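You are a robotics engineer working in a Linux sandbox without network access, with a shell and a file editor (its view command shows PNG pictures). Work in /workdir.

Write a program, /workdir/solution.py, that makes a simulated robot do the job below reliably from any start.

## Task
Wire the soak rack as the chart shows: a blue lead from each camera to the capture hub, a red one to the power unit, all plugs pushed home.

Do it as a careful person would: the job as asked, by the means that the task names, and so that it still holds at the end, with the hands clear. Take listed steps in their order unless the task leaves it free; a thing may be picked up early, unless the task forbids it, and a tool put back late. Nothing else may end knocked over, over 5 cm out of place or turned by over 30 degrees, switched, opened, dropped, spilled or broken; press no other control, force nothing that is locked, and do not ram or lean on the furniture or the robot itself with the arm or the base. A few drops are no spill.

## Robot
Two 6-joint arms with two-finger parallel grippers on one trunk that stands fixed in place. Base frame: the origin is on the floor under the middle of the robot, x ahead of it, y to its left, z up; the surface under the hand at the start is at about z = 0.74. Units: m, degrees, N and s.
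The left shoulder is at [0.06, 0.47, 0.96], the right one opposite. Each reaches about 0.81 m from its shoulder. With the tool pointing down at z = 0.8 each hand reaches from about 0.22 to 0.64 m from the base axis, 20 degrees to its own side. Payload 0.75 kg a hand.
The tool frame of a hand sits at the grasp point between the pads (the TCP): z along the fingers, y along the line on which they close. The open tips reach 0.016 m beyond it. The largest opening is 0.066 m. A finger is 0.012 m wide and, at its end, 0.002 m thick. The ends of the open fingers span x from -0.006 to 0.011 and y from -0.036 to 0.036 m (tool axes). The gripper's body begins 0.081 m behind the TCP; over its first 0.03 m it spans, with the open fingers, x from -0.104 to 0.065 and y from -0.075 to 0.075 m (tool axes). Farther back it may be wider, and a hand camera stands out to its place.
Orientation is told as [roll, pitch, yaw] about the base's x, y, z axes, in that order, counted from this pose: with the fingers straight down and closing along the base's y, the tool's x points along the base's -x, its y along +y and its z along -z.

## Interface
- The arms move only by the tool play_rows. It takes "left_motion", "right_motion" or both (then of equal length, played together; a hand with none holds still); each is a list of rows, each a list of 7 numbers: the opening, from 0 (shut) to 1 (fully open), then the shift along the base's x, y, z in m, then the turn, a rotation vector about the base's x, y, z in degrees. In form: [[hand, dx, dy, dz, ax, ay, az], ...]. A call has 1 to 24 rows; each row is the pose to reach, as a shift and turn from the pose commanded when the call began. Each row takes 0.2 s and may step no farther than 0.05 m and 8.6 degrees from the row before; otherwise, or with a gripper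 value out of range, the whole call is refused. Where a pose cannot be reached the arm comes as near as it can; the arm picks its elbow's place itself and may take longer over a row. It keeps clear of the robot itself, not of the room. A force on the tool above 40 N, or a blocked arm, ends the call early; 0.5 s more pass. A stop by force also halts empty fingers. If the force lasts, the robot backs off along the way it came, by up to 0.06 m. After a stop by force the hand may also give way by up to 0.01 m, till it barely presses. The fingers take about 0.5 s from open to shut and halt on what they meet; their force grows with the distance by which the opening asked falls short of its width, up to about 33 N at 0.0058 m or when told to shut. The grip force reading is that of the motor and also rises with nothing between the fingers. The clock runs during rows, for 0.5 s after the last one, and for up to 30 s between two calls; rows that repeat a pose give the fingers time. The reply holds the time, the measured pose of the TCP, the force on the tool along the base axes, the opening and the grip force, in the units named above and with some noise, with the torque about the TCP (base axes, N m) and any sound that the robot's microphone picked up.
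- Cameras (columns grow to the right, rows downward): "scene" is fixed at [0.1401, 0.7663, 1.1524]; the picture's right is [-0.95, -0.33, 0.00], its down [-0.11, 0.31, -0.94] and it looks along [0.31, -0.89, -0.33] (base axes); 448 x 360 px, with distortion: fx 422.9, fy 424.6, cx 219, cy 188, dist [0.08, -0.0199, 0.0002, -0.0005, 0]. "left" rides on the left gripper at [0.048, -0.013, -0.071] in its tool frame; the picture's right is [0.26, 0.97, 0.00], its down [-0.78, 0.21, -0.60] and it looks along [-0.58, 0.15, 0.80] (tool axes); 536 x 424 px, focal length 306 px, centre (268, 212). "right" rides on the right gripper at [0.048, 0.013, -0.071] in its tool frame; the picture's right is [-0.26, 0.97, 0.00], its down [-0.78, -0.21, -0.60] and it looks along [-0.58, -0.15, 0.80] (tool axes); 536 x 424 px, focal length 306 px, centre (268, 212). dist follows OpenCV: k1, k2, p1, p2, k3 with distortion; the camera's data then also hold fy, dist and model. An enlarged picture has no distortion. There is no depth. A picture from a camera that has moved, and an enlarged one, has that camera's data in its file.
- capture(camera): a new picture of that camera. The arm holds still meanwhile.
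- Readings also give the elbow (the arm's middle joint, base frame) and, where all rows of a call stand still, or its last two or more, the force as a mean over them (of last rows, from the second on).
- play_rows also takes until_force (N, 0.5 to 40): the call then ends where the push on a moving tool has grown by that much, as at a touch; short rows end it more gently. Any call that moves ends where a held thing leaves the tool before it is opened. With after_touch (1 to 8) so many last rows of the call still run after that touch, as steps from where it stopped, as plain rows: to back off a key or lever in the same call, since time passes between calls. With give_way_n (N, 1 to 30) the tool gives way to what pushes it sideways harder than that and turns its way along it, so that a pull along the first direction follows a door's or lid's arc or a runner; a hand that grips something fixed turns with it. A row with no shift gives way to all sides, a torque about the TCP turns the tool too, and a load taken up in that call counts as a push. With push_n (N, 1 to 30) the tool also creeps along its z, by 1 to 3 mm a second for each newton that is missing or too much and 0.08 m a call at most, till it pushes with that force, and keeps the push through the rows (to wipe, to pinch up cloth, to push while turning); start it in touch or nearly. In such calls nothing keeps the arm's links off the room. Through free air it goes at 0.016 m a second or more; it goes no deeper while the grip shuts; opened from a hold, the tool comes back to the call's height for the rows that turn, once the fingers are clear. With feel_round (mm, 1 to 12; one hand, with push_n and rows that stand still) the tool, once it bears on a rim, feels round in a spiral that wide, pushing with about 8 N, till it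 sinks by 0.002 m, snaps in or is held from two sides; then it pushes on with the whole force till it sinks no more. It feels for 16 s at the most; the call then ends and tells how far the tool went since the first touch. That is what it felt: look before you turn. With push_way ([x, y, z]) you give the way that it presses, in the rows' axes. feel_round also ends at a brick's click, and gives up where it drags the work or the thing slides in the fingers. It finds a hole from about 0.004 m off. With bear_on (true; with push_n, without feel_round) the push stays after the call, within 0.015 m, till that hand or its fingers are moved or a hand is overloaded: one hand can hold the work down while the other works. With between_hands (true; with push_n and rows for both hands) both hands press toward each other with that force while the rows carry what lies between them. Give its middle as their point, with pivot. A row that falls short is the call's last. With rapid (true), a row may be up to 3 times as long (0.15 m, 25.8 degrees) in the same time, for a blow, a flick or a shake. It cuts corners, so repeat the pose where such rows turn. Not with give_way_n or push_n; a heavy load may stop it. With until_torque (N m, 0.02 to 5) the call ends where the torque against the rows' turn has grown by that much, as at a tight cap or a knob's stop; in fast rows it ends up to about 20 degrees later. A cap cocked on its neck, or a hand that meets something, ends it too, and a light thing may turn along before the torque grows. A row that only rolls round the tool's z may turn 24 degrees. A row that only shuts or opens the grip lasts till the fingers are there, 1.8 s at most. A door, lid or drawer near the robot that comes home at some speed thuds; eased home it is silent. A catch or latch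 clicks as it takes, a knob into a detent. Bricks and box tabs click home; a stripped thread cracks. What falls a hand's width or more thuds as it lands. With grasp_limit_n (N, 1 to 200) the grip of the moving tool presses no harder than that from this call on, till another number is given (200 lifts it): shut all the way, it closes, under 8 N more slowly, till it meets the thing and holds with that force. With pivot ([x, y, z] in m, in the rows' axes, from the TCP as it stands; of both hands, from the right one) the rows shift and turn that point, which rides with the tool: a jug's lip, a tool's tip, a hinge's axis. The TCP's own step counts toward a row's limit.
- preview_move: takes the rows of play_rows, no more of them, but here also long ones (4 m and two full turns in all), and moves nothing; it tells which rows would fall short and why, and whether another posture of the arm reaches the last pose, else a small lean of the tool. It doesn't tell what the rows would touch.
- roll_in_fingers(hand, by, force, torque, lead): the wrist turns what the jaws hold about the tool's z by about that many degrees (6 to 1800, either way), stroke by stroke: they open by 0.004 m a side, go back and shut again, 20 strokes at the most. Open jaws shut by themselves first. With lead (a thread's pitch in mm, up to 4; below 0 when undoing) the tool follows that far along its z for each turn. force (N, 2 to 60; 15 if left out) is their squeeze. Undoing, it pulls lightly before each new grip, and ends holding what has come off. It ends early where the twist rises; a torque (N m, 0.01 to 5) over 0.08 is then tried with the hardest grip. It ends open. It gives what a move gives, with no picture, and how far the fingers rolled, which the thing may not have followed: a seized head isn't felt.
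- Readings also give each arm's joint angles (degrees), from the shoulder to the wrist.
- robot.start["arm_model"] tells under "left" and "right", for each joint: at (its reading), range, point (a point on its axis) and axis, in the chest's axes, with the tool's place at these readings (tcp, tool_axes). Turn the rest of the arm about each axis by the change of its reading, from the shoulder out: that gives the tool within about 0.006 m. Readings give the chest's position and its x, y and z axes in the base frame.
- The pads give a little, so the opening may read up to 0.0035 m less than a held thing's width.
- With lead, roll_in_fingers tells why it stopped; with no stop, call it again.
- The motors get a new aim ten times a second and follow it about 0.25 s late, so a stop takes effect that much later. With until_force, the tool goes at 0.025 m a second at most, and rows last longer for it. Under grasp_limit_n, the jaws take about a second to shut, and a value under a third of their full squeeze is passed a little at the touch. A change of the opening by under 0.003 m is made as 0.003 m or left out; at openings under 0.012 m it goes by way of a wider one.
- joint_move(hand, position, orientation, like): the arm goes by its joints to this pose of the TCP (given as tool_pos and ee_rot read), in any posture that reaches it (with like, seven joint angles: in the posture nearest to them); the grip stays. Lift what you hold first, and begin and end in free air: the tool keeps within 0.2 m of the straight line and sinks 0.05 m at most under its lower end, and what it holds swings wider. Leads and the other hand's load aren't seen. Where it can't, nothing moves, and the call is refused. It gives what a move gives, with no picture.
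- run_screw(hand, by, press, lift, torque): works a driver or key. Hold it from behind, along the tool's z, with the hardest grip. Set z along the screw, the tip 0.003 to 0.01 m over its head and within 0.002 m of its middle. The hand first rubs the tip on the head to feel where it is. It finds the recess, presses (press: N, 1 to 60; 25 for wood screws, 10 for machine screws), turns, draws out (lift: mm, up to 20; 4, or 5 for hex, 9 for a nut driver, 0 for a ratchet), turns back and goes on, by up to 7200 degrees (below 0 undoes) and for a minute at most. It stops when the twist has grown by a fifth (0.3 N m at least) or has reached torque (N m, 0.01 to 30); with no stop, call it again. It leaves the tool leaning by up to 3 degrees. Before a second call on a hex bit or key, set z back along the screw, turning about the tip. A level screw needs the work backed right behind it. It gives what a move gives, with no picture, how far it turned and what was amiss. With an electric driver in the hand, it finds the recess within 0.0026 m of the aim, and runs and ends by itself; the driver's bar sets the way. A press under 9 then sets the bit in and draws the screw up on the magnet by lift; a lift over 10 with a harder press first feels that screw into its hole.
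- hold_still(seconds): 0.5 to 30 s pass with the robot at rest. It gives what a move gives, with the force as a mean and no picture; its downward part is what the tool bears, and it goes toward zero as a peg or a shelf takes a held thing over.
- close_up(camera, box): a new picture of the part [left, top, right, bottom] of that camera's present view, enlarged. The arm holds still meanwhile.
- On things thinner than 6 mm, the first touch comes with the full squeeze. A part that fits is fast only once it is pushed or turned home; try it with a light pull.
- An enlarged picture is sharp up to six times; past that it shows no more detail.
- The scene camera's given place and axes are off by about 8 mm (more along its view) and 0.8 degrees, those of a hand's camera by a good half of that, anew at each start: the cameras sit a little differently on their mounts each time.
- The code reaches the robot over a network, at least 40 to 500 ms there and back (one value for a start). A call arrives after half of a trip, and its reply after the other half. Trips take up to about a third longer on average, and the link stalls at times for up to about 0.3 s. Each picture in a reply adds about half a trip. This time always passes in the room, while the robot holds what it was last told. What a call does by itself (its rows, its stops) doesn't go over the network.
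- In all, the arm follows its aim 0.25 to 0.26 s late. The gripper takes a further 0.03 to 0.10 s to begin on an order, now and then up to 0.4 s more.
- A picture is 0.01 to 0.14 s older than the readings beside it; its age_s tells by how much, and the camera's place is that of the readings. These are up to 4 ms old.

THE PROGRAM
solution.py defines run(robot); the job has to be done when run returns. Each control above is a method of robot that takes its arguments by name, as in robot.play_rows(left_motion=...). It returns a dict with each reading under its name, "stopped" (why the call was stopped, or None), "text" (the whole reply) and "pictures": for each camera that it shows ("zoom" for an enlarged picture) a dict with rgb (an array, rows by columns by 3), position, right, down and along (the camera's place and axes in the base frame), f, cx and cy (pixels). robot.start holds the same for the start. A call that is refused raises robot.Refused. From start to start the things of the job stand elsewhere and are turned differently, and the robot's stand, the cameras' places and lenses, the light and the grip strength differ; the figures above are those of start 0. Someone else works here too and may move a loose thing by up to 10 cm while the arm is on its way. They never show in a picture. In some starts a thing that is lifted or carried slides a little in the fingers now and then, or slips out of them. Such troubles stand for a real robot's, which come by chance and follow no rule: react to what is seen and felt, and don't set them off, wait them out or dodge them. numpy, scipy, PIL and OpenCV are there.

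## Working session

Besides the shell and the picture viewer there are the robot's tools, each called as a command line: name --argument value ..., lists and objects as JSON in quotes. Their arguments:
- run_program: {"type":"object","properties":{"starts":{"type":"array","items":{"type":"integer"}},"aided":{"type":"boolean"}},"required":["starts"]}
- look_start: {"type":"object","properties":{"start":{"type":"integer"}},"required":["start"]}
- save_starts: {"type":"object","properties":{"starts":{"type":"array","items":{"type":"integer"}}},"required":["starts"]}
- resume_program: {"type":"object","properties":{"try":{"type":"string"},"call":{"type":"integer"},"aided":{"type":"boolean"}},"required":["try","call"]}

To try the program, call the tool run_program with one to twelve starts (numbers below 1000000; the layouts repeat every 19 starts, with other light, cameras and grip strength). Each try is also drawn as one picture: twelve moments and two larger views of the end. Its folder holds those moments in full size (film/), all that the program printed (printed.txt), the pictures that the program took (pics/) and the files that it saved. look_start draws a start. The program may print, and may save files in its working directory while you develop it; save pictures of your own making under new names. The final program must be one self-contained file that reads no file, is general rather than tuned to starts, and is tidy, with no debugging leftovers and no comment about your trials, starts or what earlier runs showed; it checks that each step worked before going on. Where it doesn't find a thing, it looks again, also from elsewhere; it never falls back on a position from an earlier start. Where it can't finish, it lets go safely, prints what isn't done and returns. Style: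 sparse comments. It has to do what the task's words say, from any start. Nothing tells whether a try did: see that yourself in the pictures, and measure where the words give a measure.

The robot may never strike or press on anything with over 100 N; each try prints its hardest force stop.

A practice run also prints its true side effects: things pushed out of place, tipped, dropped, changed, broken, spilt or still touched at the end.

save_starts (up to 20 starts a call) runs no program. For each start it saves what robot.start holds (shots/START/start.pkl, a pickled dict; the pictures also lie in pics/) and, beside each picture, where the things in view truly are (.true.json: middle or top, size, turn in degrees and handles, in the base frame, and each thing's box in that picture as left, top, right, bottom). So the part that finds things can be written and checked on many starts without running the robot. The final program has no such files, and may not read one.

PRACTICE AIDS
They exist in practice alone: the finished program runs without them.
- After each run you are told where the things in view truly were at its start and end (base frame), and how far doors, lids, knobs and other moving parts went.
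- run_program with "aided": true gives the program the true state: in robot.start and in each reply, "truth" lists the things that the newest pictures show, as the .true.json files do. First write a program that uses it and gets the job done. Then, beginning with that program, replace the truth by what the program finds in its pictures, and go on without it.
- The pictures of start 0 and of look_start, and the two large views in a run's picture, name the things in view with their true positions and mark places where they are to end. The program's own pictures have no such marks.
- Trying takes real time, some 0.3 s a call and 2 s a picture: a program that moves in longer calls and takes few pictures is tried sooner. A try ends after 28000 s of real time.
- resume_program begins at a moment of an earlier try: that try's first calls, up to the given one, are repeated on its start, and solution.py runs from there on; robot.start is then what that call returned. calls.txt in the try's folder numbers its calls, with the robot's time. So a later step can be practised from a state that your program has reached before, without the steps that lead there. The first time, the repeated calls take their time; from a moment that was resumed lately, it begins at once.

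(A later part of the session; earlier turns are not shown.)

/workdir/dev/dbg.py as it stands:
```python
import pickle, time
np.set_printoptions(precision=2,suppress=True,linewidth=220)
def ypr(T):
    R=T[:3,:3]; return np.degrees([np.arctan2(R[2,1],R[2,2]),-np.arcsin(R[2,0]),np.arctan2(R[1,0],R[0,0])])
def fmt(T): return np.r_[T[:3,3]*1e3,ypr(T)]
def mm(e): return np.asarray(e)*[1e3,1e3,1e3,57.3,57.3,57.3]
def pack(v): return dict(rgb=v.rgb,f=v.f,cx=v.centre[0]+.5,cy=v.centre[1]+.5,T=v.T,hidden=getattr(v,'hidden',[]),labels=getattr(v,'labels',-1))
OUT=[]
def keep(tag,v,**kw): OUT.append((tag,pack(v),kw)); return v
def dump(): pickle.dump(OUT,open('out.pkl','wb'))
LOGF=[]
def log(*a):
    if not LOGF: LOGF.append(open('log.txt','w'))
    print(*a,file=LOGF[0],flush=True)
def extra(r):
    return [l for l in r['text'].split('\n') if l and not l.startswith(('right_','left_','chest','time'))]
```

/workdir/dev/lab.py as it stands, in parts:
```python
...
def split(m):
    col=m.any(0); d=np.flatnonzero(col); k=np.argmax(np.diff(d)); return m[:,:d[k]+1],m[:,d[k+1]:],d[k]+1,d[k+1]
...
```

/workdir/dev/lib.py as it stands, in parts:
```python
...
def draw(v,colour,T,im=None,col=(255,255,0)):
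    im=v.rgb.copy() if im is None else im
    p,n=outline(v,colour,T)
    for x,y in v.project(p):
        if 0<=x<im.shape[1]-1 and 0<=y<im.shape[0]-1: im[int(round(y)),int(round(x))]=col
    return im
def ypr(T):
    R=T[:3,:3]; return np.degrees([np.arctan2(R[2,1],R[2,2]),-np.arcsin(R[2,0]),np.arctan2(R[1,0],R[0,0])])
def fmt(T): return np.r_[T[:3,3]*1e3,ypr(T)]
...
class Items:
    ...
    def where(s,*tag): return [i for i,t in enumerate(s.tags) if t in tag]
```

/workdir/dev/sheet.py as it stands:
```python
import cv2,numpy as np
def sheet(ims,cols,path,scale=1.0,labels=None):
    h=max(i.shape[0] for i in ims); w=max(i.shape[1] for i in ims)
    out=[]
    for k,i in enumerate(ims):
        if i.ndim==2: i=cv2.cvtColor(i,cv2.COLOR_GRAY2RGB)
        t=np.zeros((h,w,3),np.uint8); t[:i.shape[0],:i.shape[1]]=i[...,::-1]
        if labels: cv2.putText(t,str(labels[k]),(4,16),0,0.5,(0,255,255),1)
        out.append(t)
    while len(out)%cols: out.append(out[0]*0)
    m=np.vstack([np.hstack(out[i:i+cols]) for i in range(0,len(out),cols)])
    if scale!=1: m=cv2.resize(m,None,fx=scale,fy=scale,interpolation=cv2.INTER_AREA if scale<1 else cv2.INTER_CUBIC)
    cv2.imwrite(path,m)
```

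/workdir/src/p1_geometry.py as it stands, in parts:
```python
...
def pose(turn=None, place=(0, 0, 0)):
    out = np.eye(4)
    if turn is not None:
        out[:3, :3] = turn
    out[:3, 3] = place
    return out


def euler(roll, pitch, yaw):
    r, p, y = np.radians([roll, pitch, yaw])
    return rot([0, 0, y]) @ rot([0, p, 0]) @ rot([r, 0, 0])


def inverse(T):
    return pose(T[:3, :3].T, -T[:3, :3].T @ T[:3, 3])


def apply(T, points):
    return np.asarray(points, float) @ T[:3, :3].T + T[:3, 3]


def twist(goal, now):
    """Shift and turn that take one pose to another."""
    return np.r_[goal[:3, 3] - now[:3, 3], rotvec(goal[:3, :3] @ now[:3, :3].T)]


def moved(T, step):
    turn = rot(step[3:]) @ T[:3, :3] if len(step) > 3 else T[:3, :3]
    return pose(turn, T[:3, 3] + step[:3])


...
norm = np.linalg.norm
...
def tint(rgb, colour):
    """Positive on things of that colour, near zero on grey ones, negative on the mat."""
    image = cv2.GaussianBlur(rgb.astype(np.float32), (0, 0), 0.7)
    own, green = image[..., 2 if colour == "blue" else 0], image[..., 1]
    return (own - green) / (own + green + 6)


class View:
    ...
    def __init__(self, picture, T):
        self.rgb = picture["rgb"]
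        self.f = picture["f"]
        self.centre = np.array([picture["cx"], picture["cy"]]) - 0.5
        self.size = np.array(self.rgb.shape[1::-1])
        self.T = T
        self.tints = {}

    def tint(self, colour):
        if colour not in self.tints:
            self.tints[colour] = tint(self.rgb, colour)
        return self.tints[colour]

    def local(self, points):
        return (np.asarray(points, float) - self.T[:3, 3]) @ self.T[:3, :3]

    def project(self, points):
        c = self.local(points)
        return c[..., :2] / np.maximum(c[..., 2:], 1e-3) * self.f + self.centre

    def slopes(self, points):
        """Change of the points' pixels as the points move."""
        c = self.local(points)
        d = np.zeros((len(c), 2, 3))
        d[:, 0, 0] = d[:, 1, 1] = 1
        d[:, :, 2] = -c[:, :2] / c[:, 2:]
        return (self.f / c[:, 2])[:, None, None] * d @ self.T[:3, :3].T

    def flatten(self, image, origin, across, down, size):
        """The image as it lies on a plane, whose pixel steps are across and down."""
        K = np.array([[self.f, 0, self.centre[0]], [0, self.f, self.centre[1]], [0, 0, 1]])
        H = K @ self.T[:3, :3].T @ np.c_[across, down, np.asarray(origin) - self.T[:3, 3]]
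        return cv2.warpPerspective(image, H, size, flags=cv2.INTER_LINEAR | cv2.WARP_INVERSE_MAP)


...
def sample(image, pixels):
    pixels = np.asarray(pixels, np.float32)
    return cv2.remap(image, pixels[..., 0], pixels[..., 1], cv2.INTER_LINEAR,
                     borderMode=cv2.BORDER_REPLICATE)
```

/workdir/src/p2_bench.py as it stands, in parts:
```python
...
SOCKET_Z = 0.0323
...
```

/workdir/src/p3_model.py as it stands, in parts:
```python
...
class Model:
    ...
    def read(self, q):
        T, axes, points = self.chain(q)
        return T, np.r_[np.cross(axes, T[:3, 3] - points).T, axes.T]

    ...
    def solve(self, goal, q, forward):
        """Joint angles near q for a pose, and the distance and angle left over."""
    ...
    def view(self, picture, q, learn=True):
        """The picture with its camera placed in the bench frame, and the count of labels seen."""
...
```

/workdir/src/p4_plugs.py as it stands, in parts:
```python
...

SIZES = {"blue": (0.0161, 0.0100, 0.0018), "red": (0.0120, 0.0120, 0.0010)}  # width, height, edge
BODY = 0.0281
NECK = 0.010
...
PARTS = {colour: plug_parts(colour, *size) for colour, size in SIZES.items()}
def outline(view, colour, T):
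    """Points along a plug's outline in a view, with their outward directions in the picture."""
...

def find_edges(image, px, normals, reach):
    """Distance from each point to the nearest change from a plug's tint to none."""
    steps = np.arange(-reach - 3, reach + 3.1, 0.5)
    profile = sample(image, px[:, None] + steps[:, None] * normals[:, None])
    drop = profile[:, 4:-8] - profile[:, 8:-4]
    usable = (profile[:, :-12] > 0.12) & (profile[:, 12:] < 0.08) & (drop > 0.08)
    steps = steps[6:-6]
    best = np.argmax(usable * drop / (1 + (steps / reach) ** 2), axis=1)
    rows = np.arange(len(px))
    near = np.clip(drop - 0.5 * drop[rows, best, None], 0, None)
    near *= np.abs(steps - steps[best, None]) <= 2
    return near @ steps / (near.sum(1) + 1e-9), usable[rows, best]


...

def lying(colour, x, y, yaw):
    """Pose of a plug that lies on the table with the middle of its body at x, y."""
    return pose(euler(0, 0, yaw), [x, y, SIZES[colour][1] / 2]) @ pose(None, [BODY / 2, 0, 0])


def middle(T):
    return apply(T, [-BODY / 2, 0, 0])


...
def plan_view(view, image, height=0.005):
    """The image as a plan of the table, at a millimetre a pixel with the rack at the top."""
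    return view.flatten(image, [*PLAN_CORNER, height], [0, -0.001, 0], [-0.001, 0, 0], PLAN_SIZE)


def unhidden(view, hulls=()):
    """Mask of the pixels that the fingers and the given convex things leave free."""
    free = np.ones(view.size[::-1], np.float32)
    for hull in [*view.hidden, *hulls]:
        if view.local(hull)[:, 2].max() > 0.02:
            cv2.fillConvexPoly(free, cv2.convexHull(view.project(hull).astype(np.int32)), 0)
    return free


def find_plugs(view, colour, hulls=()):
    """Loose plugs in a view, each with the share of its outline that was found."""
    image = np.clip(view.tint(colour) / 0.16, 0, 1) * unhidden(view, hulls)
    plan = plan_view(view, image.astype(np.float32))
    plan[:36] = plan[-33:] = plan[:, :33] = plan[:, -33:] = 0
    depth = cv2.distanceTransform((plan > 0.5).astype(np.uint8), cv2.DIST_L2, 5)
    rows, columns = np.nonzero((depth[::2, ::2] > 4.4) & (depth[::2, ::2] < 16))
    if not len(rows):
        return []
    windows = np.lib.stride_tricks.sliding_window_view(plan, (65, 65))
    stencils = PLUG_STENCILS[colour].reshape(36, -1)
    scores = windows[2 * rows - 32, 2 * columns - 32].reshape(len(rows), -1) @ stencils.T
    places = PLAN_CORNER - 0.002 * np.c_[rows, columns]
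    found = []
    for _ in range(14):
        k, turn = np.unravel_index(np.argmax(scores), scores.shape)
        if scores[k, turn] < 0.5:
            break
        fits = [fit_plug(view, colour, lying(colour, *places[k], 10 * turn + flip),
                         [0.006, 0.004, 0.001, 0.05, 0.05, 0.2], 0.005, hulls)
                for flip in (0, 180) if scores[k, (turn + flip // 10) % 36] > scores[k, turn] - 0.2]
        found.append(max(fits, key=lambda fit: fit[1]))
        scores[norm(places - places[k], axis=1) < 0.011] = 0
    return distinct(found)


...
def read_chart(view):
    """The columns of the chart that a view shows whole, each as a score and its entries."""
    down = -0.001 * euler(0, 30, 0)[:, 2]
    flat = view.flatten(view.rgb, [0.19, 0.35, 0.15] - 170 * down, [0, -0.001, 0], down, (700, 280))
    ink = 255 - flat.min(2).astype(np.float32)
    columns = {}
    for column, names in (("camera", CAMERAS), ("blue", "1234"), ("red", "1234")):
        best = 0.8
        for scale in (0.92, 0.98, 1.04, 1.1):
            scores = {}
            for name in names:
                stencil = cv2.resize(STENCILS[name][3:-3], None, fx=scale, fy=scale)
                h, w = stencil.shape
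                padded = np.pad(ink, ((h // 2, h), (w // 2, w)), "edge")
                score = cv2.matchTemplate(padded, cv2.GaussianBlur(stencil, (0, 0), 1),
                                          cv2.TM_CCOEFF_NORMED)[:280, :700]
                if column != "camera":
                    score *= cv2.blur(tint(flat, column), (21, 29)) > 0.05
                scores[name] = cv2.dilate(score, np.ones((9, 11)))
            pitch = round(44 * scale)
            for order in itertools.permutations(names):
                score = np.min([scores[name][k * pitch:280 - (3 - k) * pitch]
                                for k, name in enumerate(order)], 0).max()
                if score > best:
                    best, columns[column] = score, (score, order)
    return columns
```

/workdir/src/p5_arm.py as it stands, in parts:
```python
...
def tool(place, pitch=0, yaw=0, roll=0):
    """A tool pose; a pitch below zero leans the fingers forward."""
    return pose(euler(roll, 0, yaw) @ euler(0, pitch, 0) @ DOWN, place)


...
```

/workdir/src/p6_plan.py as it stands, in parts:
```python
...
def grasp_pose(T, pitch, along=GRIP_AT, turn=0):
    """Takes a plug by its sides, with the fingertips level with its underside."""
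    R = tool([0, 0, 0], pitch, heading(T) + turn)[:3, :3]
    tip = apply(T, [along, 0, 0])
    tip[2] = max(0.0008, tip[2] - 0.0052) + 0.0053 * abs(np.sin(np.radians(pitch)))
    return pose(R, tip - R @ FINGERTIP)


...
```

View /workdir/v/a.png

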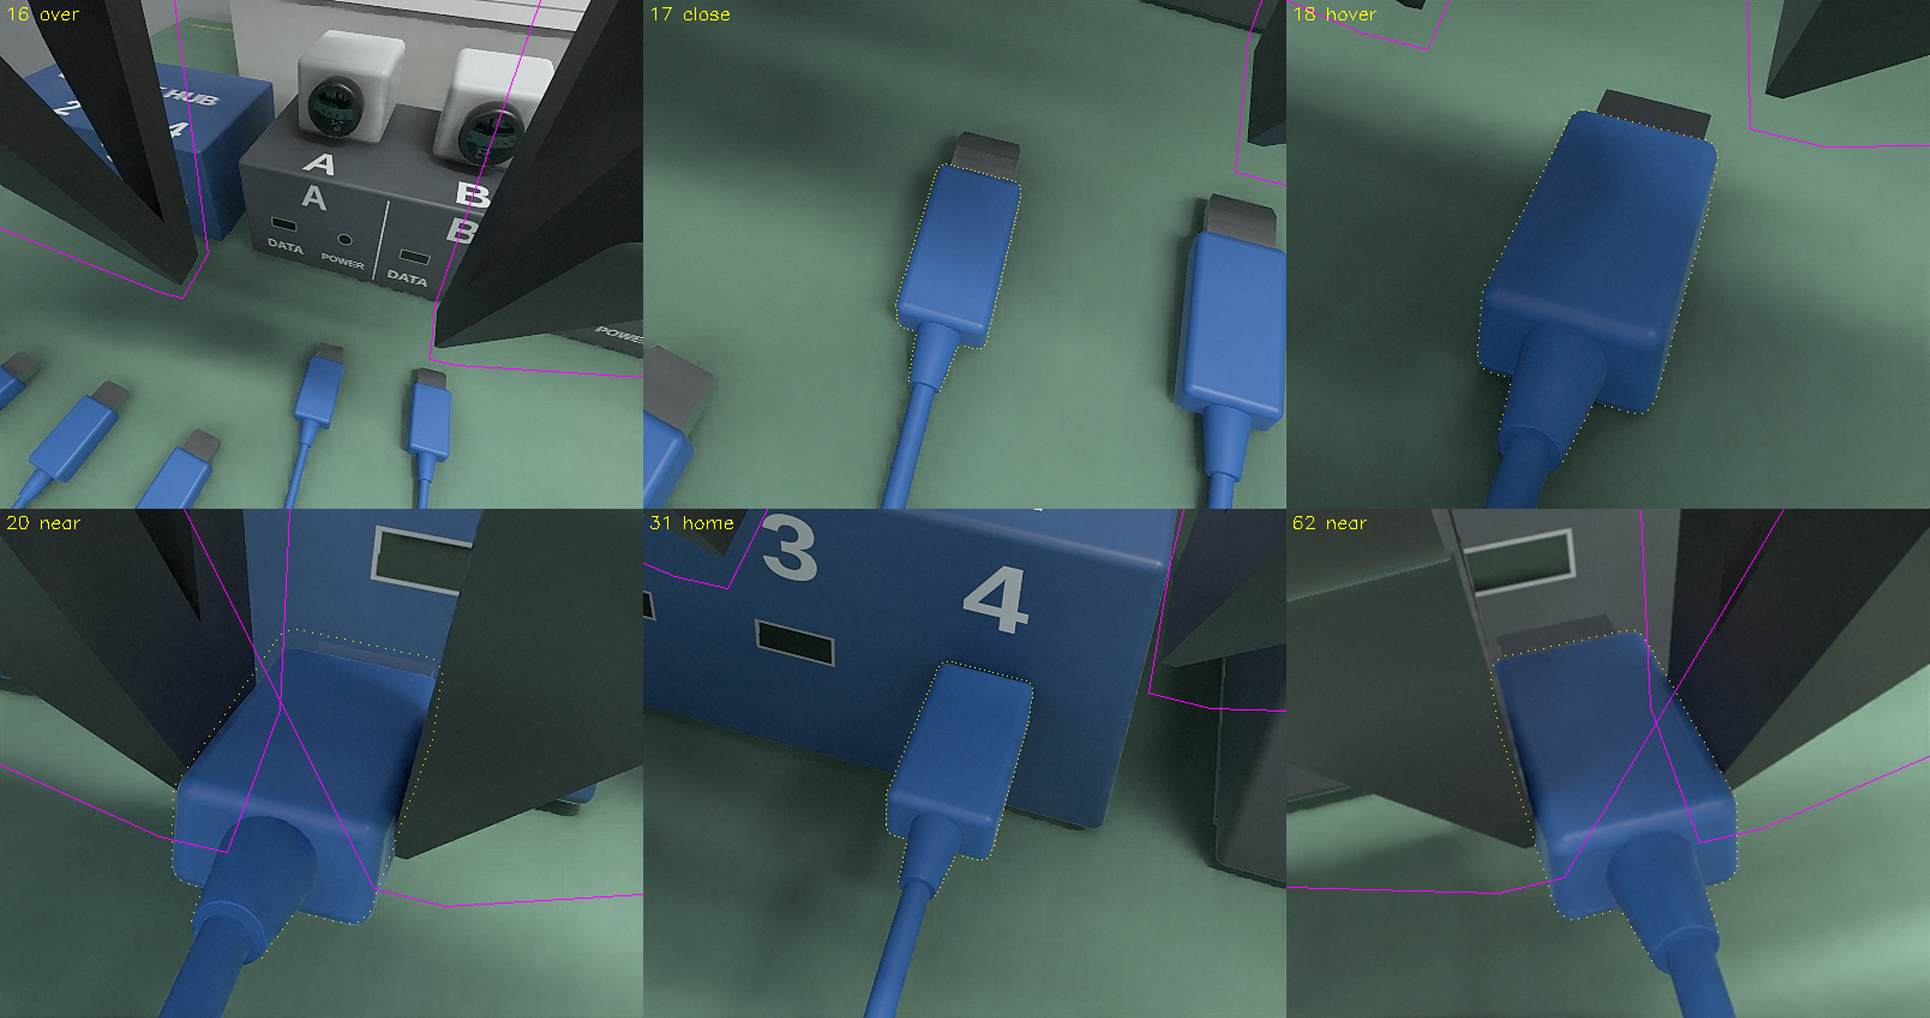

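```bash
cd /workdir; cat >> dev/lib.py <<'E'
OLDF=np.array([[x, y, z] for z, xs, ys in ((0.0175, (-0.004, 0.011), (-0.001, 0.005)),(-0.062, (-0.028, 0.034), (-0.002, 0.045))) for x in xs for y in ys])
def old_tool(v):
    a,b=v.hidden; op=norm(a[0]-b[0])+0.002
    f=OLDF+[0,op/2,0]; P=np.vstack([f,f*[1,-1,1]]); Q=np.vstack([a,b])
    U,S,Vt=np.linalg.svd((Q-Q.mean(0)).T@(P-P.mean(0))); R=U@np.diag([1,1,np.linalg.det(U@Vt)])@Vt
    return pose(R,Q.mean(0)-R@P.mean(0)),op
E
cat > dev/t7.py <<'E'
from lib import *
O=Items('012_start0')
def hit(v,px,y):
    T,op=old_tool(v); C=inverse(T)@v.T
    d=C[:3,:3]@np.r_[(np.array(px)-v.centre)/v.f,1]; t=(y-C[1,3])/d[1]; return (C[:3,3]+t*d)*1e3
def un(p,ox,oy): return (535-(p[0]-ox)/1.2, 423-(p[1]-oy)/1.2)
t,v,kw=O[20]; T,op=old_tool(v); print(op,(inverse(T)@v.T)[:3,3]*1e3)
for p in [(50,510),(175,785),(248,510),(255,690)]: print('far',hit(v,un(p,0,509),op/2+.0006))
for p in [(395,855),(487,510),(440,680)]: print('near',hit(v,un(p,0,509),-op/2-.0006))
t,v,kw=O[62]; T,op=old_tool(v); print(op,(inverse(T)@v.T)[:3,3]*1e3)
for p in [(1880,510),(1728,785),(1682,510),(1668,680)]: print('far',hit(v,un(p,1286,509),-op/2-.0006))
for p in [(1538,845),(1448,510),(1490,670)]: print('near',hit(v,un(p,1286,509),op/2+.0006))
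t,v,kw=O[16]; T,op=old_tool(v); print(op,(inverse(T)@v.T)[:3,3]*1e3)
for p in [(182,285),(198,255),(0,60),(150,0)]: print('far',hit(v,un(p,0,0),op/2))
for p in [(436,346),(440,303),(590,0)]: print('near',hit(v,un(p,0,0),-op/2))
E
python3 dev/t7.py
```

```text
0.01479999999999999 [ 48.24 -15.94 -67.03]
far [ 16.84   8.   -29.15]
far [13.13  8.    3.28]
far [-6.19  8.   -6.01]
far [-2.75  8.   13.34]
near [10.27 -8.   12.  ]
near [-26.03  -8.     9.69]
near [-5.37 -8.    9.6 ]
0.014799999999999995 [ 49.72  17.04 -74.5 ]
far [ 17.84  -8.   -33.76]
far [10.78 -8.    7.72]
far [-5.92 -8.   -8.6 ]
far [-3.9  -8.   13.22]
near [ 8.7  8.  14.9]
near [-30.71   8.    13.22]
near [-10.56   8.    15.02]
0.0661 [ 48.21 -15.83 -66.93]
far [ 8.23 33.05 16.13]
far [-1.53 33.05 15.58]
far [ 14.65  33.05 -45.32]
far [-16.76  33.05 -41.17]
near [  8.47 -33.05  15.6 ]
near [ -3.11 -33.05  15.15]
near [ -6.25 -33.05 -50.33]
```

```bash
cd /workdir; cat > dev/t8.py <<'E'
from lib import *
O=Items('012_start0'); P=Items('012_start14')
F=np.array([[x, y, z] for z, xs, ys in ((0.0165, (-0.003, 0.009), (0.0003, 0.003)),(-0.055, (-0.016, 0.02), (0.007, 0.032))) for x in xs for y in ys])
ims=[]
for S,i in [(O,16),(O,19),(O,61),(O,86),(O,10),(O,18),(P,8),(P,11),(P,P.where('held')[40]),(P,P.where('held')[41]),(P,2),(P,6)]:
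    t,v,kw=S[i]; T,op=old_tool(v); im=(255*(v.rgb/255.)**0.6).astype(np.uint8)
    for s in (1,-1):
        h=apply(T,(F+[0,op/2,0])*[1,s,1]); cv2.polylines(im,[cv2.convexHull(v.project(h).astype(np.int32))],True,(255,0,255),1)
    ims.append(im[::-1,::-1])
sheet(ims,4,'/workdir/v/a.png',0.9,[str(i) for i in range(12)])
E
python3 dev/t8.py
```

```text
(no output)
```

View /workdir/v/a.png

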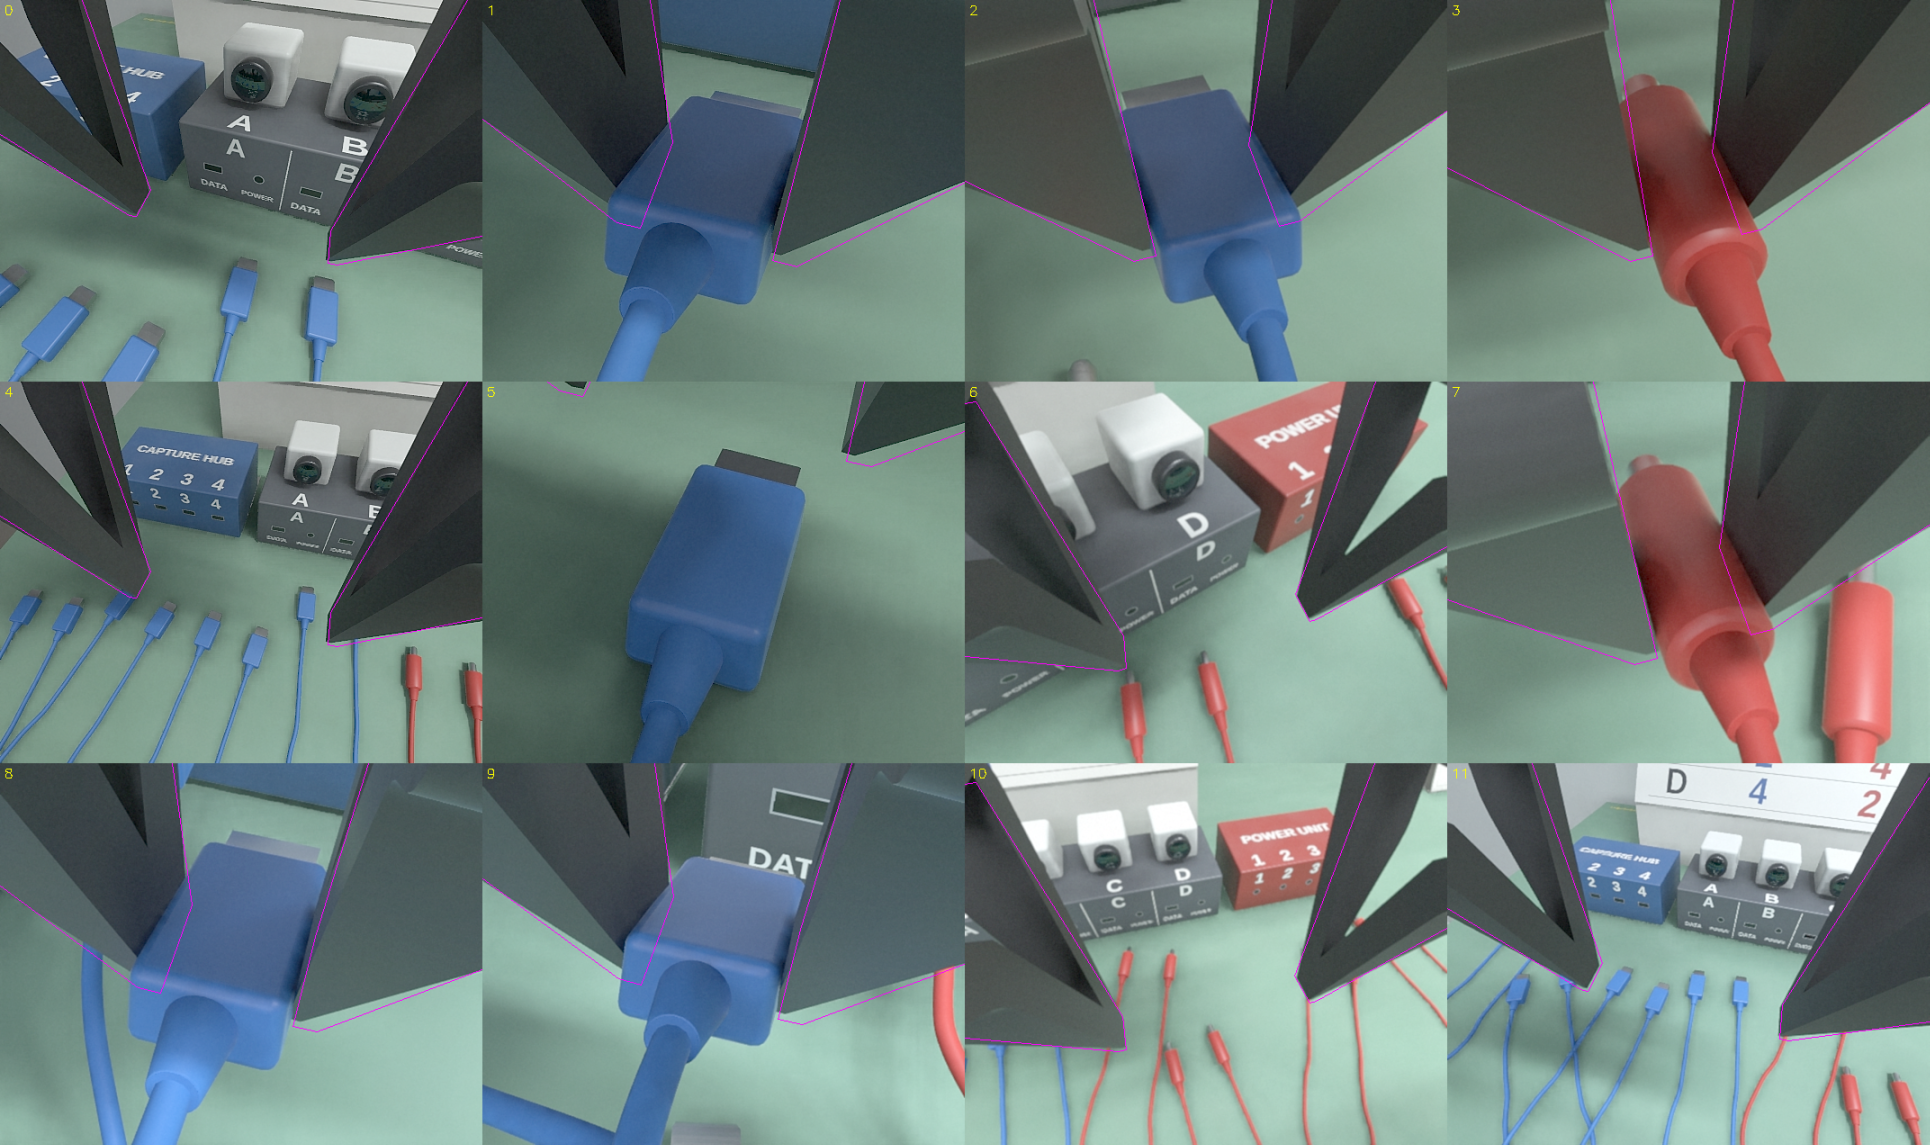

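```bash
cd /workdir; python3 - <<'E'
import re
p='src/p1_geometry.py'; s=open(p).read()
s=s.replace('''    image = cv2.GaussianBlur(rgb.astype(np.float32), (0, 0), 0.7)
    own, green = image[..., 2 if colour == "blue" else 0], image[..., 1]
''','''    own, green = rgb[..., 2 if colour == "blue" else 0], rgb[..., 1]
''')
s=s.replace('''        self.T = T
        self.tints = {}

    def tint(self, colour):
        if colour not in self.tints:
            self.tints[colour] = tint(self.rgb, colour)
        return self.tints[colour]
''','''        self.smooth = cv2.GaussianBlur(self.rgb.astype(np.float32), (0, 0), 0.7)
        self.T = T
''')
open(p,'w').write(s)
p='src/p4_plugs.py'; s=open(p).read()
a=s.index('def find_edges'); b=s.index('def lying')
s=s[:a]+'''def find_edges(view, colour, px, normals, reach, any_ground):
    """Distance from each point to the nearest edge of something of the plug's colour."""
    steps = np.arange(-reach - 3, reach + 3.1, 0.5)
    rgb = sample(view.smooth, px[:, None] + steps[:, None] * normals[:, None])
    tints, steps = tint(rgb, colour), steps[6:-6]
    inside, outside = tints[:, :-12], tints[:, 12:]
    strength = tints[:, 4:-8] - tints[:, 8:-4]
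    if any_ground:
        light = np.log(rgb.sum(2) + 20)
        strength = np.maximum(strength, 0) + 0.25 * np.abs(light[:, 4:-8] - light[:, 8:-4])
        usable = (inside > 0.07) & (outside < inside) & (strength > 0.035)
    else:
        usable = (inside > 0.12) & (outside < 0.08) & (strength > 0.08)
    rows = np.arange(len(px))
    best = np.argmax(usable * strength / (1 + (steps / reach) ** 2), axis=1)
    change = rgb[:, 4:-8] - rgb[:, 8:-4]
    slope = np.einsum("nsc,nc->ns", change, change[rows, best])
    slope *= np.abs(steps - steps[best, None]) <= 2.5
    slope = np.clip(slope - 0.5 * slope.max(1, keepdims=True), 0, None)
    return slope @ steps / (slope.sum(1) + 1e-9), usable[rows, best]


def fit_plug(view, colour, T, doubt, search, free, any_ground=False):
    """Fits a plug's pose to its outline. Doubt is the expected error along and about its axes.

    Returns the pose and the share of the outline in plain view that was found.
    """
    centre = pose(None, [-BODY / 2, 0, 0])
    T = expected = T @ centre
    axes = np.kron(np.eye(2), T[:3, :3])
    prior = axes @ np.diag(np.asarray(doubt, float) ** -2) @ axes.T
    for reach in np.geomspace(search, 0.0007, 9):
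        scale = view.f / max(0.03, view.local(T[:3, 3])[2])
        points, normals = outline(view, colour, T @ inverse(centre))
        px = view.project(points)
        seen = ((px > 3) & (px < view.size - 4)).all(1)
        seen &= sample(free, (px + 2 * normals)[None])[0] > 0.5
        if seen.sum() < 0.25 * len(seen):
            return expected @ inverse(centre), 0.0
        points, normals, px = points[seen], normals[seen], px[seen]
        error, usable = find_edges(view, colour, px, normals, max(2, round(reach * scale)), any_ground)
        soft = max(0.7, reach * scale / 6)
        weight = usable / (1 + (error / soft) ** 2) / (4 * soft ** 2)
        slope = np.einsum("ni,nia->na", normals, view.slopes(points))
        J = np.c_[slope, np.cross(points - T[:3, 3], slope)]
        T = moved(T, np.linalg.solve((J.T * weight) @ J + prior,
                                     (J.T * weight) @ error + prior @ twist(expected, T)))
    hits = usable & (np.abs(error) < max(1.0, 0.0002 * scale))
    fit_plug.last = px, normals, error, usable, points, scale  #D
    return T @ inverse(centre), hits.sum() / max(len(hits), 0.6 * len(seen))


'''+s[b:]
s=s.replace('''def unhidden(view, hulls=()):
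    """Mask of the pixels that the fingers and the given convex things leave free."""
    free = np.ones(view.size[::-1], np.float32)
    for hull in [*view.hidden, *hulls]:
''','''def unhidden(view, hulls):
    """Mask of the pixels that these convex things leave free."""
    free = np.ones(view.size[::-1], np.float32)
    for hull in hulls:
''')
s=s.replace('''    image = np.clip(view.tint(colour) / 0.16, 0, 1) * unhidden(view, hulls)
    plan = plan_view(view, image.astype(np.float32))
''','''    free = unhidden(view, [*view.fingers, *hulls])
    plan = plan_view(view, np.clip(tint(view.smooth, colour) / 0.16, 0, 1) * free)
''').replace("0.05, 0.05, 0.2], 0.005, hulls)","0.05, 0.05, 0.2], 0.005, free)")
s=s.replace("view.flatten(view.rgb, [0.19","view.flatten(view.rgb, [0.19").replace("cv2.blur(tint(flat, column), (21, 29))","cv2.blur(tint(flat.astype(np.float32), column), (21, 29))")
open(p,'w').write(s)
E
cat >> dev/lib.py <<'E'
TIGHT=np.array([[x, y, z] for z, xs, ys in ((0.0168, (-0.0035, 0.0095), (0.0, 0.0035)),(-0.055, (-0.017, 0.021), (0.006, 0.033))) for x in xs for y in ys])
def upgrade(v):
    T,op=old_tool(v); v.tool=T; s=np.sign((inverse(T)@v.T)[1,3])
    v.fingers=[apply(T,(TIGHT+[0,op/2,0])*[1,k,1]) for k in (s,-s)]; v.opening=op; v.side=s
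    return v
E
cat > dev/t9.py <<'E'
from lib import *
# bias of free fits on plugs lying on the table / seated
for run in ('012_start0','012_start14'):
  O=Items(run)
  for tag in ('close','hover','home'):
    R={'blue':[],'red':[]}
    for i in O.where(tag)[:70]:
        t,v,kw=O[i]; upgrade(v); c=kw['colour']; T0=kw['T']
        T,sh=fit_plug(v,c,T0,[.004,.004,.004,.1,.1,.1],0.002,unhidden(v,v.fingers),True)
        if sh<0.75: continue
        m=middle(T); px,n,e,u,_,sc=fit_plug.last
        R[c].append([(m[2]-(SOCKET_Z if tag=='home' else SIZES[c][1]/2))*1e3,T[0,3]*1e3 if tag=='home' else 0,*ypr(T)[:2],sh,np.median(np.abs(e[u]))])
    for c in R:
        if R[c]: print(run,tag,c,len(R[c]),np.median(R[c],0),np.percentile(R[c],75,0)-np.percentile(R[c],25,0))
E
python3 dev/t9.py
```

```text
012_start0 close blue 23 [-1.41  0.    0.09  1.5   0.99  0.19] [1.6  0.   1.12 5.54 0.02 0.05]
012_start0 close red 46 [-0.16  0.    0.55  3.16  0.99  0.13] [2.07 0.   2.31 5.78 0.02 0.03]
012_start0 hover blue 18 [-0.03  0.    0.05  0.47  1.    0.16] [1.44 0.   0.27 6.83 0.05 0.04]
012_start0 hover red 51 [ 2.5   0.   -0.64  5.19  1.    0.16] [1.63 0.   3.72 6.95 0.   0.05]
012_start0 home blue 20 [-0.93  0.7   0.15  0.55  0.99  0.14] [0.7  0.56 0.68 1.43 0.02 0.03]
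012_start0 home red 14 [-0.07  0.66  0.25 -0.03  0.99  0.11] [1.96 0.23 0.45 4.65 0.01 0.02]
012_start14 close blue 42 [0.71 0.   0.96 2.94 0.99 0.17] [2.94 0.   6.16 8.52 0.07 0.05]
012_start14 close red 22 [-0.52  0.   -0.12  1.99  0.98  0.17] [1.94 0.   2.2  4.43 0.01 0.07]
012_start14 hover blue 42 [2.89 0.   0.19 3.01 1.   0.17] [ 3.97  0.    6.55 11.24  0.09  0.07]
012_start14 hover red 22 [ 1.83  0.   -1.65  4.07  1.    0.17] [0.86 0.   4.4  3.22 0.02 0.04]
012_start14 home blue 17 [-1.28  0.49  0.06 -0.05  0.99  0.14] [1.26 0.46 1.27 1.26 0.01 0.03]
012_start14 home red 29 [-0.91  0.84 -0.02 -0.67  0.98  0.15] [1.79 0.4  1.4  3.53 0.01 0.06]
```

```bash
cd /workdir; cat > dev/t10.py <<'E'
from lib import *
import lib
from scipy.optimize import least_squares
def parts(colour,p):
    width,height,edge,body,r0,r1,neck=p
    a = np.radians(np.arange(0, 360, 10)); quarter = np.radians(np.arange(0, 91, 15))
    ring=lambda x,r: np.c_[np.full(len(a), x), r * np.cos(a), r * np.sin(a)]
    rims = [(x, edge * np.cos(b)) for b in quarter for x in (edge * (np.sin(b) - 1), edge * (1 - np.sin(b)) - body)]
    if colour == "red": B = np.vstack([ring(x, width / 2 - edge + r) for x, r in rims])
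    else:
        out = np.sign(ring(0, 1) + 1e-9) * [0, width / 2 - edge, height / 2 - edge]
        B = np.vstack([ring(x, r) + out for x, r in rims])
    end=-body-neck
    return (B,np.vstack([ring(-body,r0),ring(end,r1)]),np.vstack([ring(end, 0.0026), ring(end - 0.02, 0.004)]))
def dist(v,P,T,pts):
    out=[]
    for part in P[:2]:
        h=cv2.convexHull(v.project(apply(T,part)).astype(np.float32),returnPoints=False).ravel()
        px=v.project(apply(T,part[h])); s=np.roll(px,-1,0)-px; n=s@[[0,-1],[1,0]]/(norm(s,axis=1)[:,None]+1e-12)
        out.append(np.max(pts@n.T-(px*n).sum(1),1))
    return np.min(out,0)
for c in ('blue','red'):
    data=[]
    for run in ('012_start0','012_start14'):
        O=Items(run)
        for tag,mx in (('hover',8),('home',8),('close',6),('held',8)):
            k=0
            for i in O.where(tag):
                t,v,kw=O[i]
                if kw['colour']!=c: continue
                upgrade(v); fr=unhidden(v,v.fingers[:1] if tag=='held' else v.fingers)
                T,sh=fit_plug(v,c,kw['T'],[.004,.004,.004,.1,.1,.1],0.002,fr,True)
                if sh<0.95: continue
                px,n,e,u,_,sc=fit_plug.last; ok=u&(abs(e)<1.5)
                v.rgb=v.smooth=None
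                data.append([tag,v,T,(px+n*e[:,None])[ok]]); k+=1
                if k>=mx: break
    p=np.array([*SIZES[c],BODY,.0039,.0025,.010]); p[0]=round(p[0],3)
    for it in range(5):
        N=np.eye(7)*1e4; N[0,0]=1e14; g=np.zeros(7); tot=[]; st=[]
        P0=parts(c,p); Pk=[parts(c,p+np.eye(7)[k]*2e-5) for k in range(7)]
        for tag,v,T,pts in data:
            r=dist(v,P0,T,pts); Jp=np.array([(dist(v,Q,T,pts)-r)/2e-5 for Q in Pk]).T
            Jt=np.array([(dist(v,P0,moved(T,np.eye(6)[k]*(2e-5 if k<3 else 1e-3)),pts)-r)/(2e-5 if k<3 else 1e-3) for k in range(6)]).T
            w=1/(1+(r/.3)**2); A=np.linalg.inv((Jt.T*w)@Jt+np.diag([1e3]*3+[10]*3)); B=(Jt.T*w)@Jp; b=(Jt.T*w)@r
            N+=(Jp.T*w)@Jp-B.T@A@B; g+=(Jp.T*w)@r-B.T@A@b; st.append((A,B,b)); tot.append(np.abs(r).mean())
        dp=-np.linalg.solve(N,g); p=p+dp
        for d,(A,B,b) in zip(data,st): d[2]=moved(d[2],-A@(b+B@dp))
        print(c,p*1e3,np.mean(tot))
    for tag in ('hover','close','home'):
        print(tag,np.array([(middle(T)[2]-(SOCKET_Z if tag=='home' else p[1]/2))*1e3 for t,v,T,_ in data if t==tag]))
        print('   pitch',np.array([ypr(T)[1] for t,v,T,_ in data if t==tag]))
    print('home x',np.array([T[0,3]*1e3 for t,v,T,_ in data if t=='home']))
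    print('held y',np.array([apply(inverse(v.tool),middle(T))[1]*1e3 for t,v,T,_ in data if t=='held']))
E
python3 dev/t10.py
```

```text
blue [16.    9.84  1.78 28.12  3.83  2.85  7.35] 0.32570363034649535
blue [16.    9.77  1.77 28.12  3.81  2.82  7.49] 0.28574246644180035
blue [16.    9.73  1.76 28.13  3.8   2.78  7.68] 0.2536451616328794
blue [16.    9.71  1.75 28.14  3.8   2.76  7.85] 0.23411799232307076
blue [16.    9.69  1.74 28.15  3.8   2.74  7.96] 0.22062166214289977
hover [0.6  0.61 0.66 0.66 0.75 0.75 0.75 2.64 0.57 4.28 0.41 1.4  6.24 0.4  1.77 1.65]
   pitch [0.27 0.82 0.54 0.19 0.42 0.77 0.8  8.32 1.06 3.24 0.67 3.57 0.69 1.06 5.46 4.72]
close [-1.75 -1.37 -0.49 -1.03 -0.47 -1.19 -1.52  2.78  0.16 -0.73  0.6  -1.09]
   pitch [-2.37  2.32  0.36 -1.32 -0.3  -1.06  1.16  3.11  0.88 -0.4   4.45  0.07]
home [-0.1  -0.67  0.3   0.13 -0.14  0.36  0.93  0.17 -0.49 -0.07  0.74  0.76 -1.66 -1.7   0.35  0.21]
   pitch [ 1.62 -0.55  0.03  0.48  0.49  2.59  1.13  2.19 -0.34  0.33  1.11  1.03 -0.84 -1.1   1.29  0.96]
home x [ 0.93  0.85  0.05  0.5   0.62  0.62 -0.01  0.54  0.76  0.57 -0.03  0.02  0.43  0.46  0.42 -0.38]
held y [ 0.3   0.34  0.23  0.32  0.2   0.24  0.22  0.21  0.34 -0.22 -0.44 -0.32 -0.37 -0.48 -0.53  0.72]
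red [12.   12.    1.04 28.08  3.86  2.52  9.95] 0.22131568635475293
red [12.   12.    1.02 28.02  3.86  2.52  9.91] 0.21540831646284406
red [12.   12.    0.99 28.    3.86  2.55  9.76] 0.21274607661173447
red [12.   12.    0.98 27.98  3.86  2.72  8.49] 0.21204551140681147
red [12.   12.    0.96 27.96  3.87  2.7   8.64] 0.23101012821514064
hover [1.28 1.16 1.27 1.08 1.26 1.21 1.31 1.24 1.07 1.05 1.24 2.4  2.26 1.29 2.   1.84]
   pitch [0.99 0.62 0.51 0.48 0.56 0.68 0.79 0.53 0.87 1.02 0.49 5.55 4.53 0.77 3.8  4.05]
close [-1.3  -1.74 -1.79 -2.04 -1.97 -2.09 -0.76 -2.13 -0.31  1.24  0.93  0.3 ]
   pitch [ 0.26 -0.67 -0.2   0.42 -0.82 -0.88 -2.53 -0.16 -2.8   4.62  3.54 -0.8 ]
home [ 0.46 -2.15  1.13  1.09  1.17  1.14 -0.71 -1.21  0.42  0.84  0.5   0.63  0.62  0.36 -1.28 -0.69]
   pitch [ 1.71 -4.13  2.99  3.04  2.94  1.93 -2.23 -3.65  0.11  0.35  1.11  0.86  0.38  0.68 -1.43 -1.19]
home x [0.74 0.64 0.41 0.47 0.59 0.3  0.55 0.41 0.54 0.07 0.74 0.39 0.39 0.67 1.04 0.84]
held y [ 0.24  0.2   0.31  0.26  0.35  0.29  0.23  0.28  0.   -0.14 -0.05 -0.2  -0.35 -0.39 -0.37 -0.42]
```

```bash
cd /workdir; cat > dev/t11.py <<'E'
from lib import *
import lib
exec(open('/workdir/dev/t10.py').read().split("for c in ('blue'")[0])
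src=open('/workdir/src/p4_plugs.py').read(); a=src.index('def find_edges'); b=src.index('def fit_plug')
for G in (1,2.2):
  exec(src[a:b].replace("change = rgb[:, 4:-8] - rgb[:, 8:-4]",f"rgb=rgb**{G}; change = rgb[:, 4:-8] - rgb[:, 8:-4]"),lib.__dict__)
  for c in ('blue','red'):
    lib.PARTS[c]=parts(c,{'blue':[.016,.010,.0018,.028,.0039,.0025,.01],'red':[.012,.012,.001,.028,.0039,.0025,.01]}[c])
    for run in ('012_start0','012_start14'):
        O=Items(run)
        for tag,mx in (('hover',8),('close',8),('home',10)):
            R=[]
            for i in O.where(tag):
                t,v,kw=O[i]
                if kw['colour']!=c: continue
                upgrade(v); fr=unhidden(v,v.fingers[:1] if tag=='held' else v.fingers)
                T,sh=fit_plug(v,c,kw['T'],[.004,.004,.004,.1,.1,.1],0.002,fr,True)
                if sh<0.9: continue
                px,n,e,u,_,sc=fit_plug.last
                R.append([(middle(T)[2]-(SOCKET_Z if tag=='home' else SIZES[c][1]/2))*1e3,ypr(T)[1],np.abs(e[u]).mean()])
                if len(R)>=mx: break
            R=np.array(R); print(G,c,run[4:],tag,R[:,0].round(1),R[:,1].round(1),R[:,2].mean().round(3))
E
python3 dev/t11.py
```

```text
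1 blue start0 hover [0.3 0.3 0.4 0.3 0.3 2.1 2.  2. ] [0.4 0.7 0.5 0.3 0.2 8.2 8.3 8.1] 0.331
1 blue start0 close [-1.4 -1.1 -0.3 -1.  -0.6 -1.2 -0.4  1.7] [-2.   1.9  0.6 -1.3 -0.4 -1.   0.5  8. ] 0.26
1 blue start0 home [-0.3 -0.7 -0.1  0.  -0.3  0.2  0.4  0.  -0.7 -0.9] [ 1.3 -0.5 -0.1  0.8  0.4  2.4  0.8  2.   0.6  0.9] 0.235
1 blue start14 hover [0.2 3.7 0.1 1.  5.8 5.7 5.2 0.2] [0.9 2.8 0.6 3.5 0.4 2.1 2.8 1.3] 0.239
1 blue start14 close [-1.2  2.3  0.1 -0.6  0.4  4.7  5.   4.8] [ 0.8  2.6  0.6 -0.8  1.   0.6 -1.   0.2] 0.248
1 blue start14 home [-0.5 -0.1  0.5  1.  -1.4 -1.4  0.2  0.1  0.3 -2.1] [-0.1  0.4  0.8  1.4 -0.2 -0.9  1.4  0.6  1.7 -0.8] 0.209
1 red start0 hover [1.2 1.1 1.2 1.  1.3 1.1 1.2 1.2] [0.8 0.6 0.6 0.4 0.8 0.5 0.7 0.5] 0.211
1 red start0 close [-1.6 -1.6 -1.9 -2.3 -1.8 -2.3 -1.8 -1.8] [ 0.2 -0.5  0.2  0.2 -0.6 -0.9 -0.4 -0.6] 0.211
1 red start0 home [ 0.3 -1.9  0.8  0.8  1.   0.8 -0.7 -1.2 -0.1  0.2] [ 1.2 -3.2  2.3  2.6  2.8  1.3 -1.4 -2.9 -0.7  0.3] 0.177
1 red start14 hover [1.  1.  1.2 2.5 2.4 1.4 2.  1.8] [0.6 0.9 0.5 5.7 4.7 1.  3.9 4. ] 0.217
1 red start14 close [-0.8 -1.9 -0.4  1.3  1.1  0.7  1.3  1.2] [-1.4 -0.6 -3.1  4.8  3.8 -0.2  2.1  3.8] 0.201
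1 red start14 home [ 0.3  0.7  0.4  0.6  0.5  0.2 -1.1 -0.5 -0.9  0.7] [-0.1 -0.3  0.8  0.6  0.2  0.3 -0.9 -0.7 -3.1  0.6] 0.211
2.2 blue start0 hover [ 0.2 -0.   0.2  0.3  0.3  1.9  1.9  1.9] [0.6 0.6 0.7 0.6 0.8 8.4 8.5 8.2] 0.398
2.2 blue start0 close [-2.6 -2.8 -0.2 -1.8 -2.6  0.8 -0.3 -0.2] [-1.7 -2.1  6.2  4.   2.7  8.3  7.3  5.4] 0.361
2.2 blue start0 home [-1.3 -1.9 -0.9 -0.7 -1.5 -1.  -0.4 -1.3 -1.5 -1.9] [ 0.9 -1.3 -0.5  1.1 -0.4  1.9  0.6  1.3  0.9  2. ] 0.316
2.2 blue start14 hover [-0.1  3.3 -0.2  0.7  5.7  5.5  5.  -0.3] [0.7 2.6 0.5 3.5 0.4 2.1 2.9 0.9] 0.288
2.2 blue start14 close [-2.6  0.4 -1.  -1.7 -2.9 -0.8 -1.1 -1.4] [ 1.3  2.3 -0.7  1.1  0.5  6.3  5.8  4.6] 0.325
2.2 blue start14 home [-1.4 -1.1 -1.1 -0.5 -2.4 -2.4 -0.8 -1.4 -0.8 -3. ] [-0.5  0.1 -0.2  0.9  0.5  0.1  0.9 -0.3  0.5 -0.3] 0.281
2.2 red start0 hover [0.3 0.3 0.5 0.3 0.5 0.4 0.5 0.5] [-0.5 -0.6 -0.6 -0.8 -0.4 -0.7 -0.6 -0.6] 0.174
2.2 red start0 close [-3.1 -3.7 -4.3 -4.3 -4.1 -4.5 -4.4 -4.5] [-0.9 -1.4 -1.1 -1.3 -1.4 -1.8 -1.5 -1.7] 0.221
2.2 red start0 home [ 0.3 -2.1  0.7 -0.5  0.7 -0.3 -0.7 -1.6  0.  -1.6] [ 1.5 -0.4  2.1  1.2  2.5 -0.2  1.3  0.1  1.  -2.1] 0.229
2.2 red start14 hover [0.4 0.3 0.5 1.7 1.4 0.4 1.1 0.9] [-0.5 -0.3 -0.5  4.8  3.7  0.   3.1  3.1] 0.191
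2.2 red start14 close [-2.3 -3.6 -1.7 -0.1 -0.6 -0.7  0.2  0. ] [-0.8 -1.  -3.   4.   2.6 -1.   1.6  3.1] 0.224
2.2 red start14 home [-0.6 -0.8 -0.2 -0.6 -0.5 -0.3 -0.9 -0.4 -1.2 -0.8] [-1.  -1.6  0.4 -1.  -0.8 -0.   1.6  1.3 -2.6 -1.1] 0.188
```

```bash
cd /workdir; sed -i 's/"blue": (0.0161, 0.0100, 0.0018), "red": (0.0120, 0.0120, 0.0010)/"blue": (0.016, 0.010, 0.0018), "red": (0.012, 0.012, 0.001)/; s/^BODY = 0.0281/BODY = 0.028/' src/p4_plugs.py
cat > dev/t12.py <<'E'
from lib import *
GA=-0.0145
def fit_held(v,c,held):
    fr=unhidden(v,v.fingers[:1]); best=held,0; n=0
    for pitch,x,z in sorted(itertools.product((0,12,-12,24,-24),(0,-.004,.004),(0,-.003,.003)),key=lambda g:abs(g[0])/12+abs(g[1])/.004+abs(g[2])/.003):
        g=v.tool@held@pose(euler(0,pitch,0),[GA+x,0,z])@pose(None,[-GA,0,0]); n+=1
        T,s=fit_plug(v,c,g,[.003,.001,.003,.02,.15,.015],.003,fr,True)
        if s>best[1]: best=inverse(v.tool)@T,s
        if s>0.9: break
    return best+(n,)
ims=[];lab=[]
for run in ('012_start0','012_start14'):
    O=Items(run); S=[]; t0=time.time()
    for i in O.where('held')[:90]:
        t,v,kw=O[i]; upgrade(v); c=kw['colour']
        T=lying(c,0,0,0); held=inverse(grasp_pose(T,-24))@T
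        H,s,n=fit_held(v,c,held); S.append((s,n))
        if s<0.9:
            im=(255*(v.rgb/255.)**0.7).astype(np.uint8); draw(v,c,v.tool@H,im); ims.append(im[::-1,::-1]); lab.append(f'{i} {s:.2f} '+str(fmt(inverse(held)@H)[[0,2,4]].round()))
    S=np.array(S); print(np.sort(S[:,0]),np.bincount(S[:,1].astype(int)),time.time()-t0)
sheet(ims[:24],6,'/workdir/v/a.png',0.6,lab)
E
python3 dev/t12.py
```

```text
[0.75 0.84 0.9  0.9  0.91 0.92 0.92 0.92 0.94 0.95 0.95 0.95 0.96 0.96 0.96 0.96 0.96 0.96 0.96 0.96 0.97 0.97 0.97 0.97 0.97 0.97 0.97 0.97 0.97 0.97 0.97 0.97 0.97 0.97 0.97 0.97 0.97 0.97 0.98 0.98 0.98 0.98 0.98
 0.98 0.98 0.98 0.98 0.98 0.98 0.98 0.98 0.98 0.98 0.98 0.99 0.99 0.99 0.99 0.99 0.99 1.   1.   1.   1.   1.   1.   1.   1.   1.   1.   1.   1.   1.   1.   1.   1.   1.   1.   1.   1.   1.   1.   1.   1.   1.   1.
 1.   1.   1.   1.  ] [ 0 83  1  3  0  0  0  0  0  0  0  1  0  0  0  0  0  0  0  0  0  0  0  0  0  0  0  0  0  0  0  0  0  0  0  0  0  0  0  0  0  0  0  0  0  2] 1.9129292964935303
[0.71 0.71 0.72 0.75 0.77 0.78 0.81 0.85 0.86 0.86 0.88 0.88 0.88 0.88 0.89 0.9  0.9  0.9  0.91 0.91 0.91 0.91 0.91 0.91 0.92 0.92 0.92 0.92 0.92 0.93 0.93 0.93 0.93 0.93 0.93 0.93 0.93 0.93 0.94 0.94 0.94 0.95 0.95
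 0.95 0.95 0.96 0.96 0.96 0.96 0.96 0.96 0.96 0.96 0.96 0.97 0.97 0.97 0.97 0.97 0.97 0.97 0.97 0.97 0.97 0.97 0.97 0.97 0.98 0.98 0.99 0.99 0.99 0.99 0.99 0.99 1.   1.   1.   1.   1.   1.   1.   1.   1.   1.   1.
 1.   1.   1.   1.  ] [ 0 55  1  4  0  6  0  0  0  0  1  3  1  1  0  0  0  0  0  1  0  0  0  0  1  0  0  0  0  0  0  1  0  0  0  0  0  0  0  0  0  0  0  0  0 15] 8.539194583892822
```

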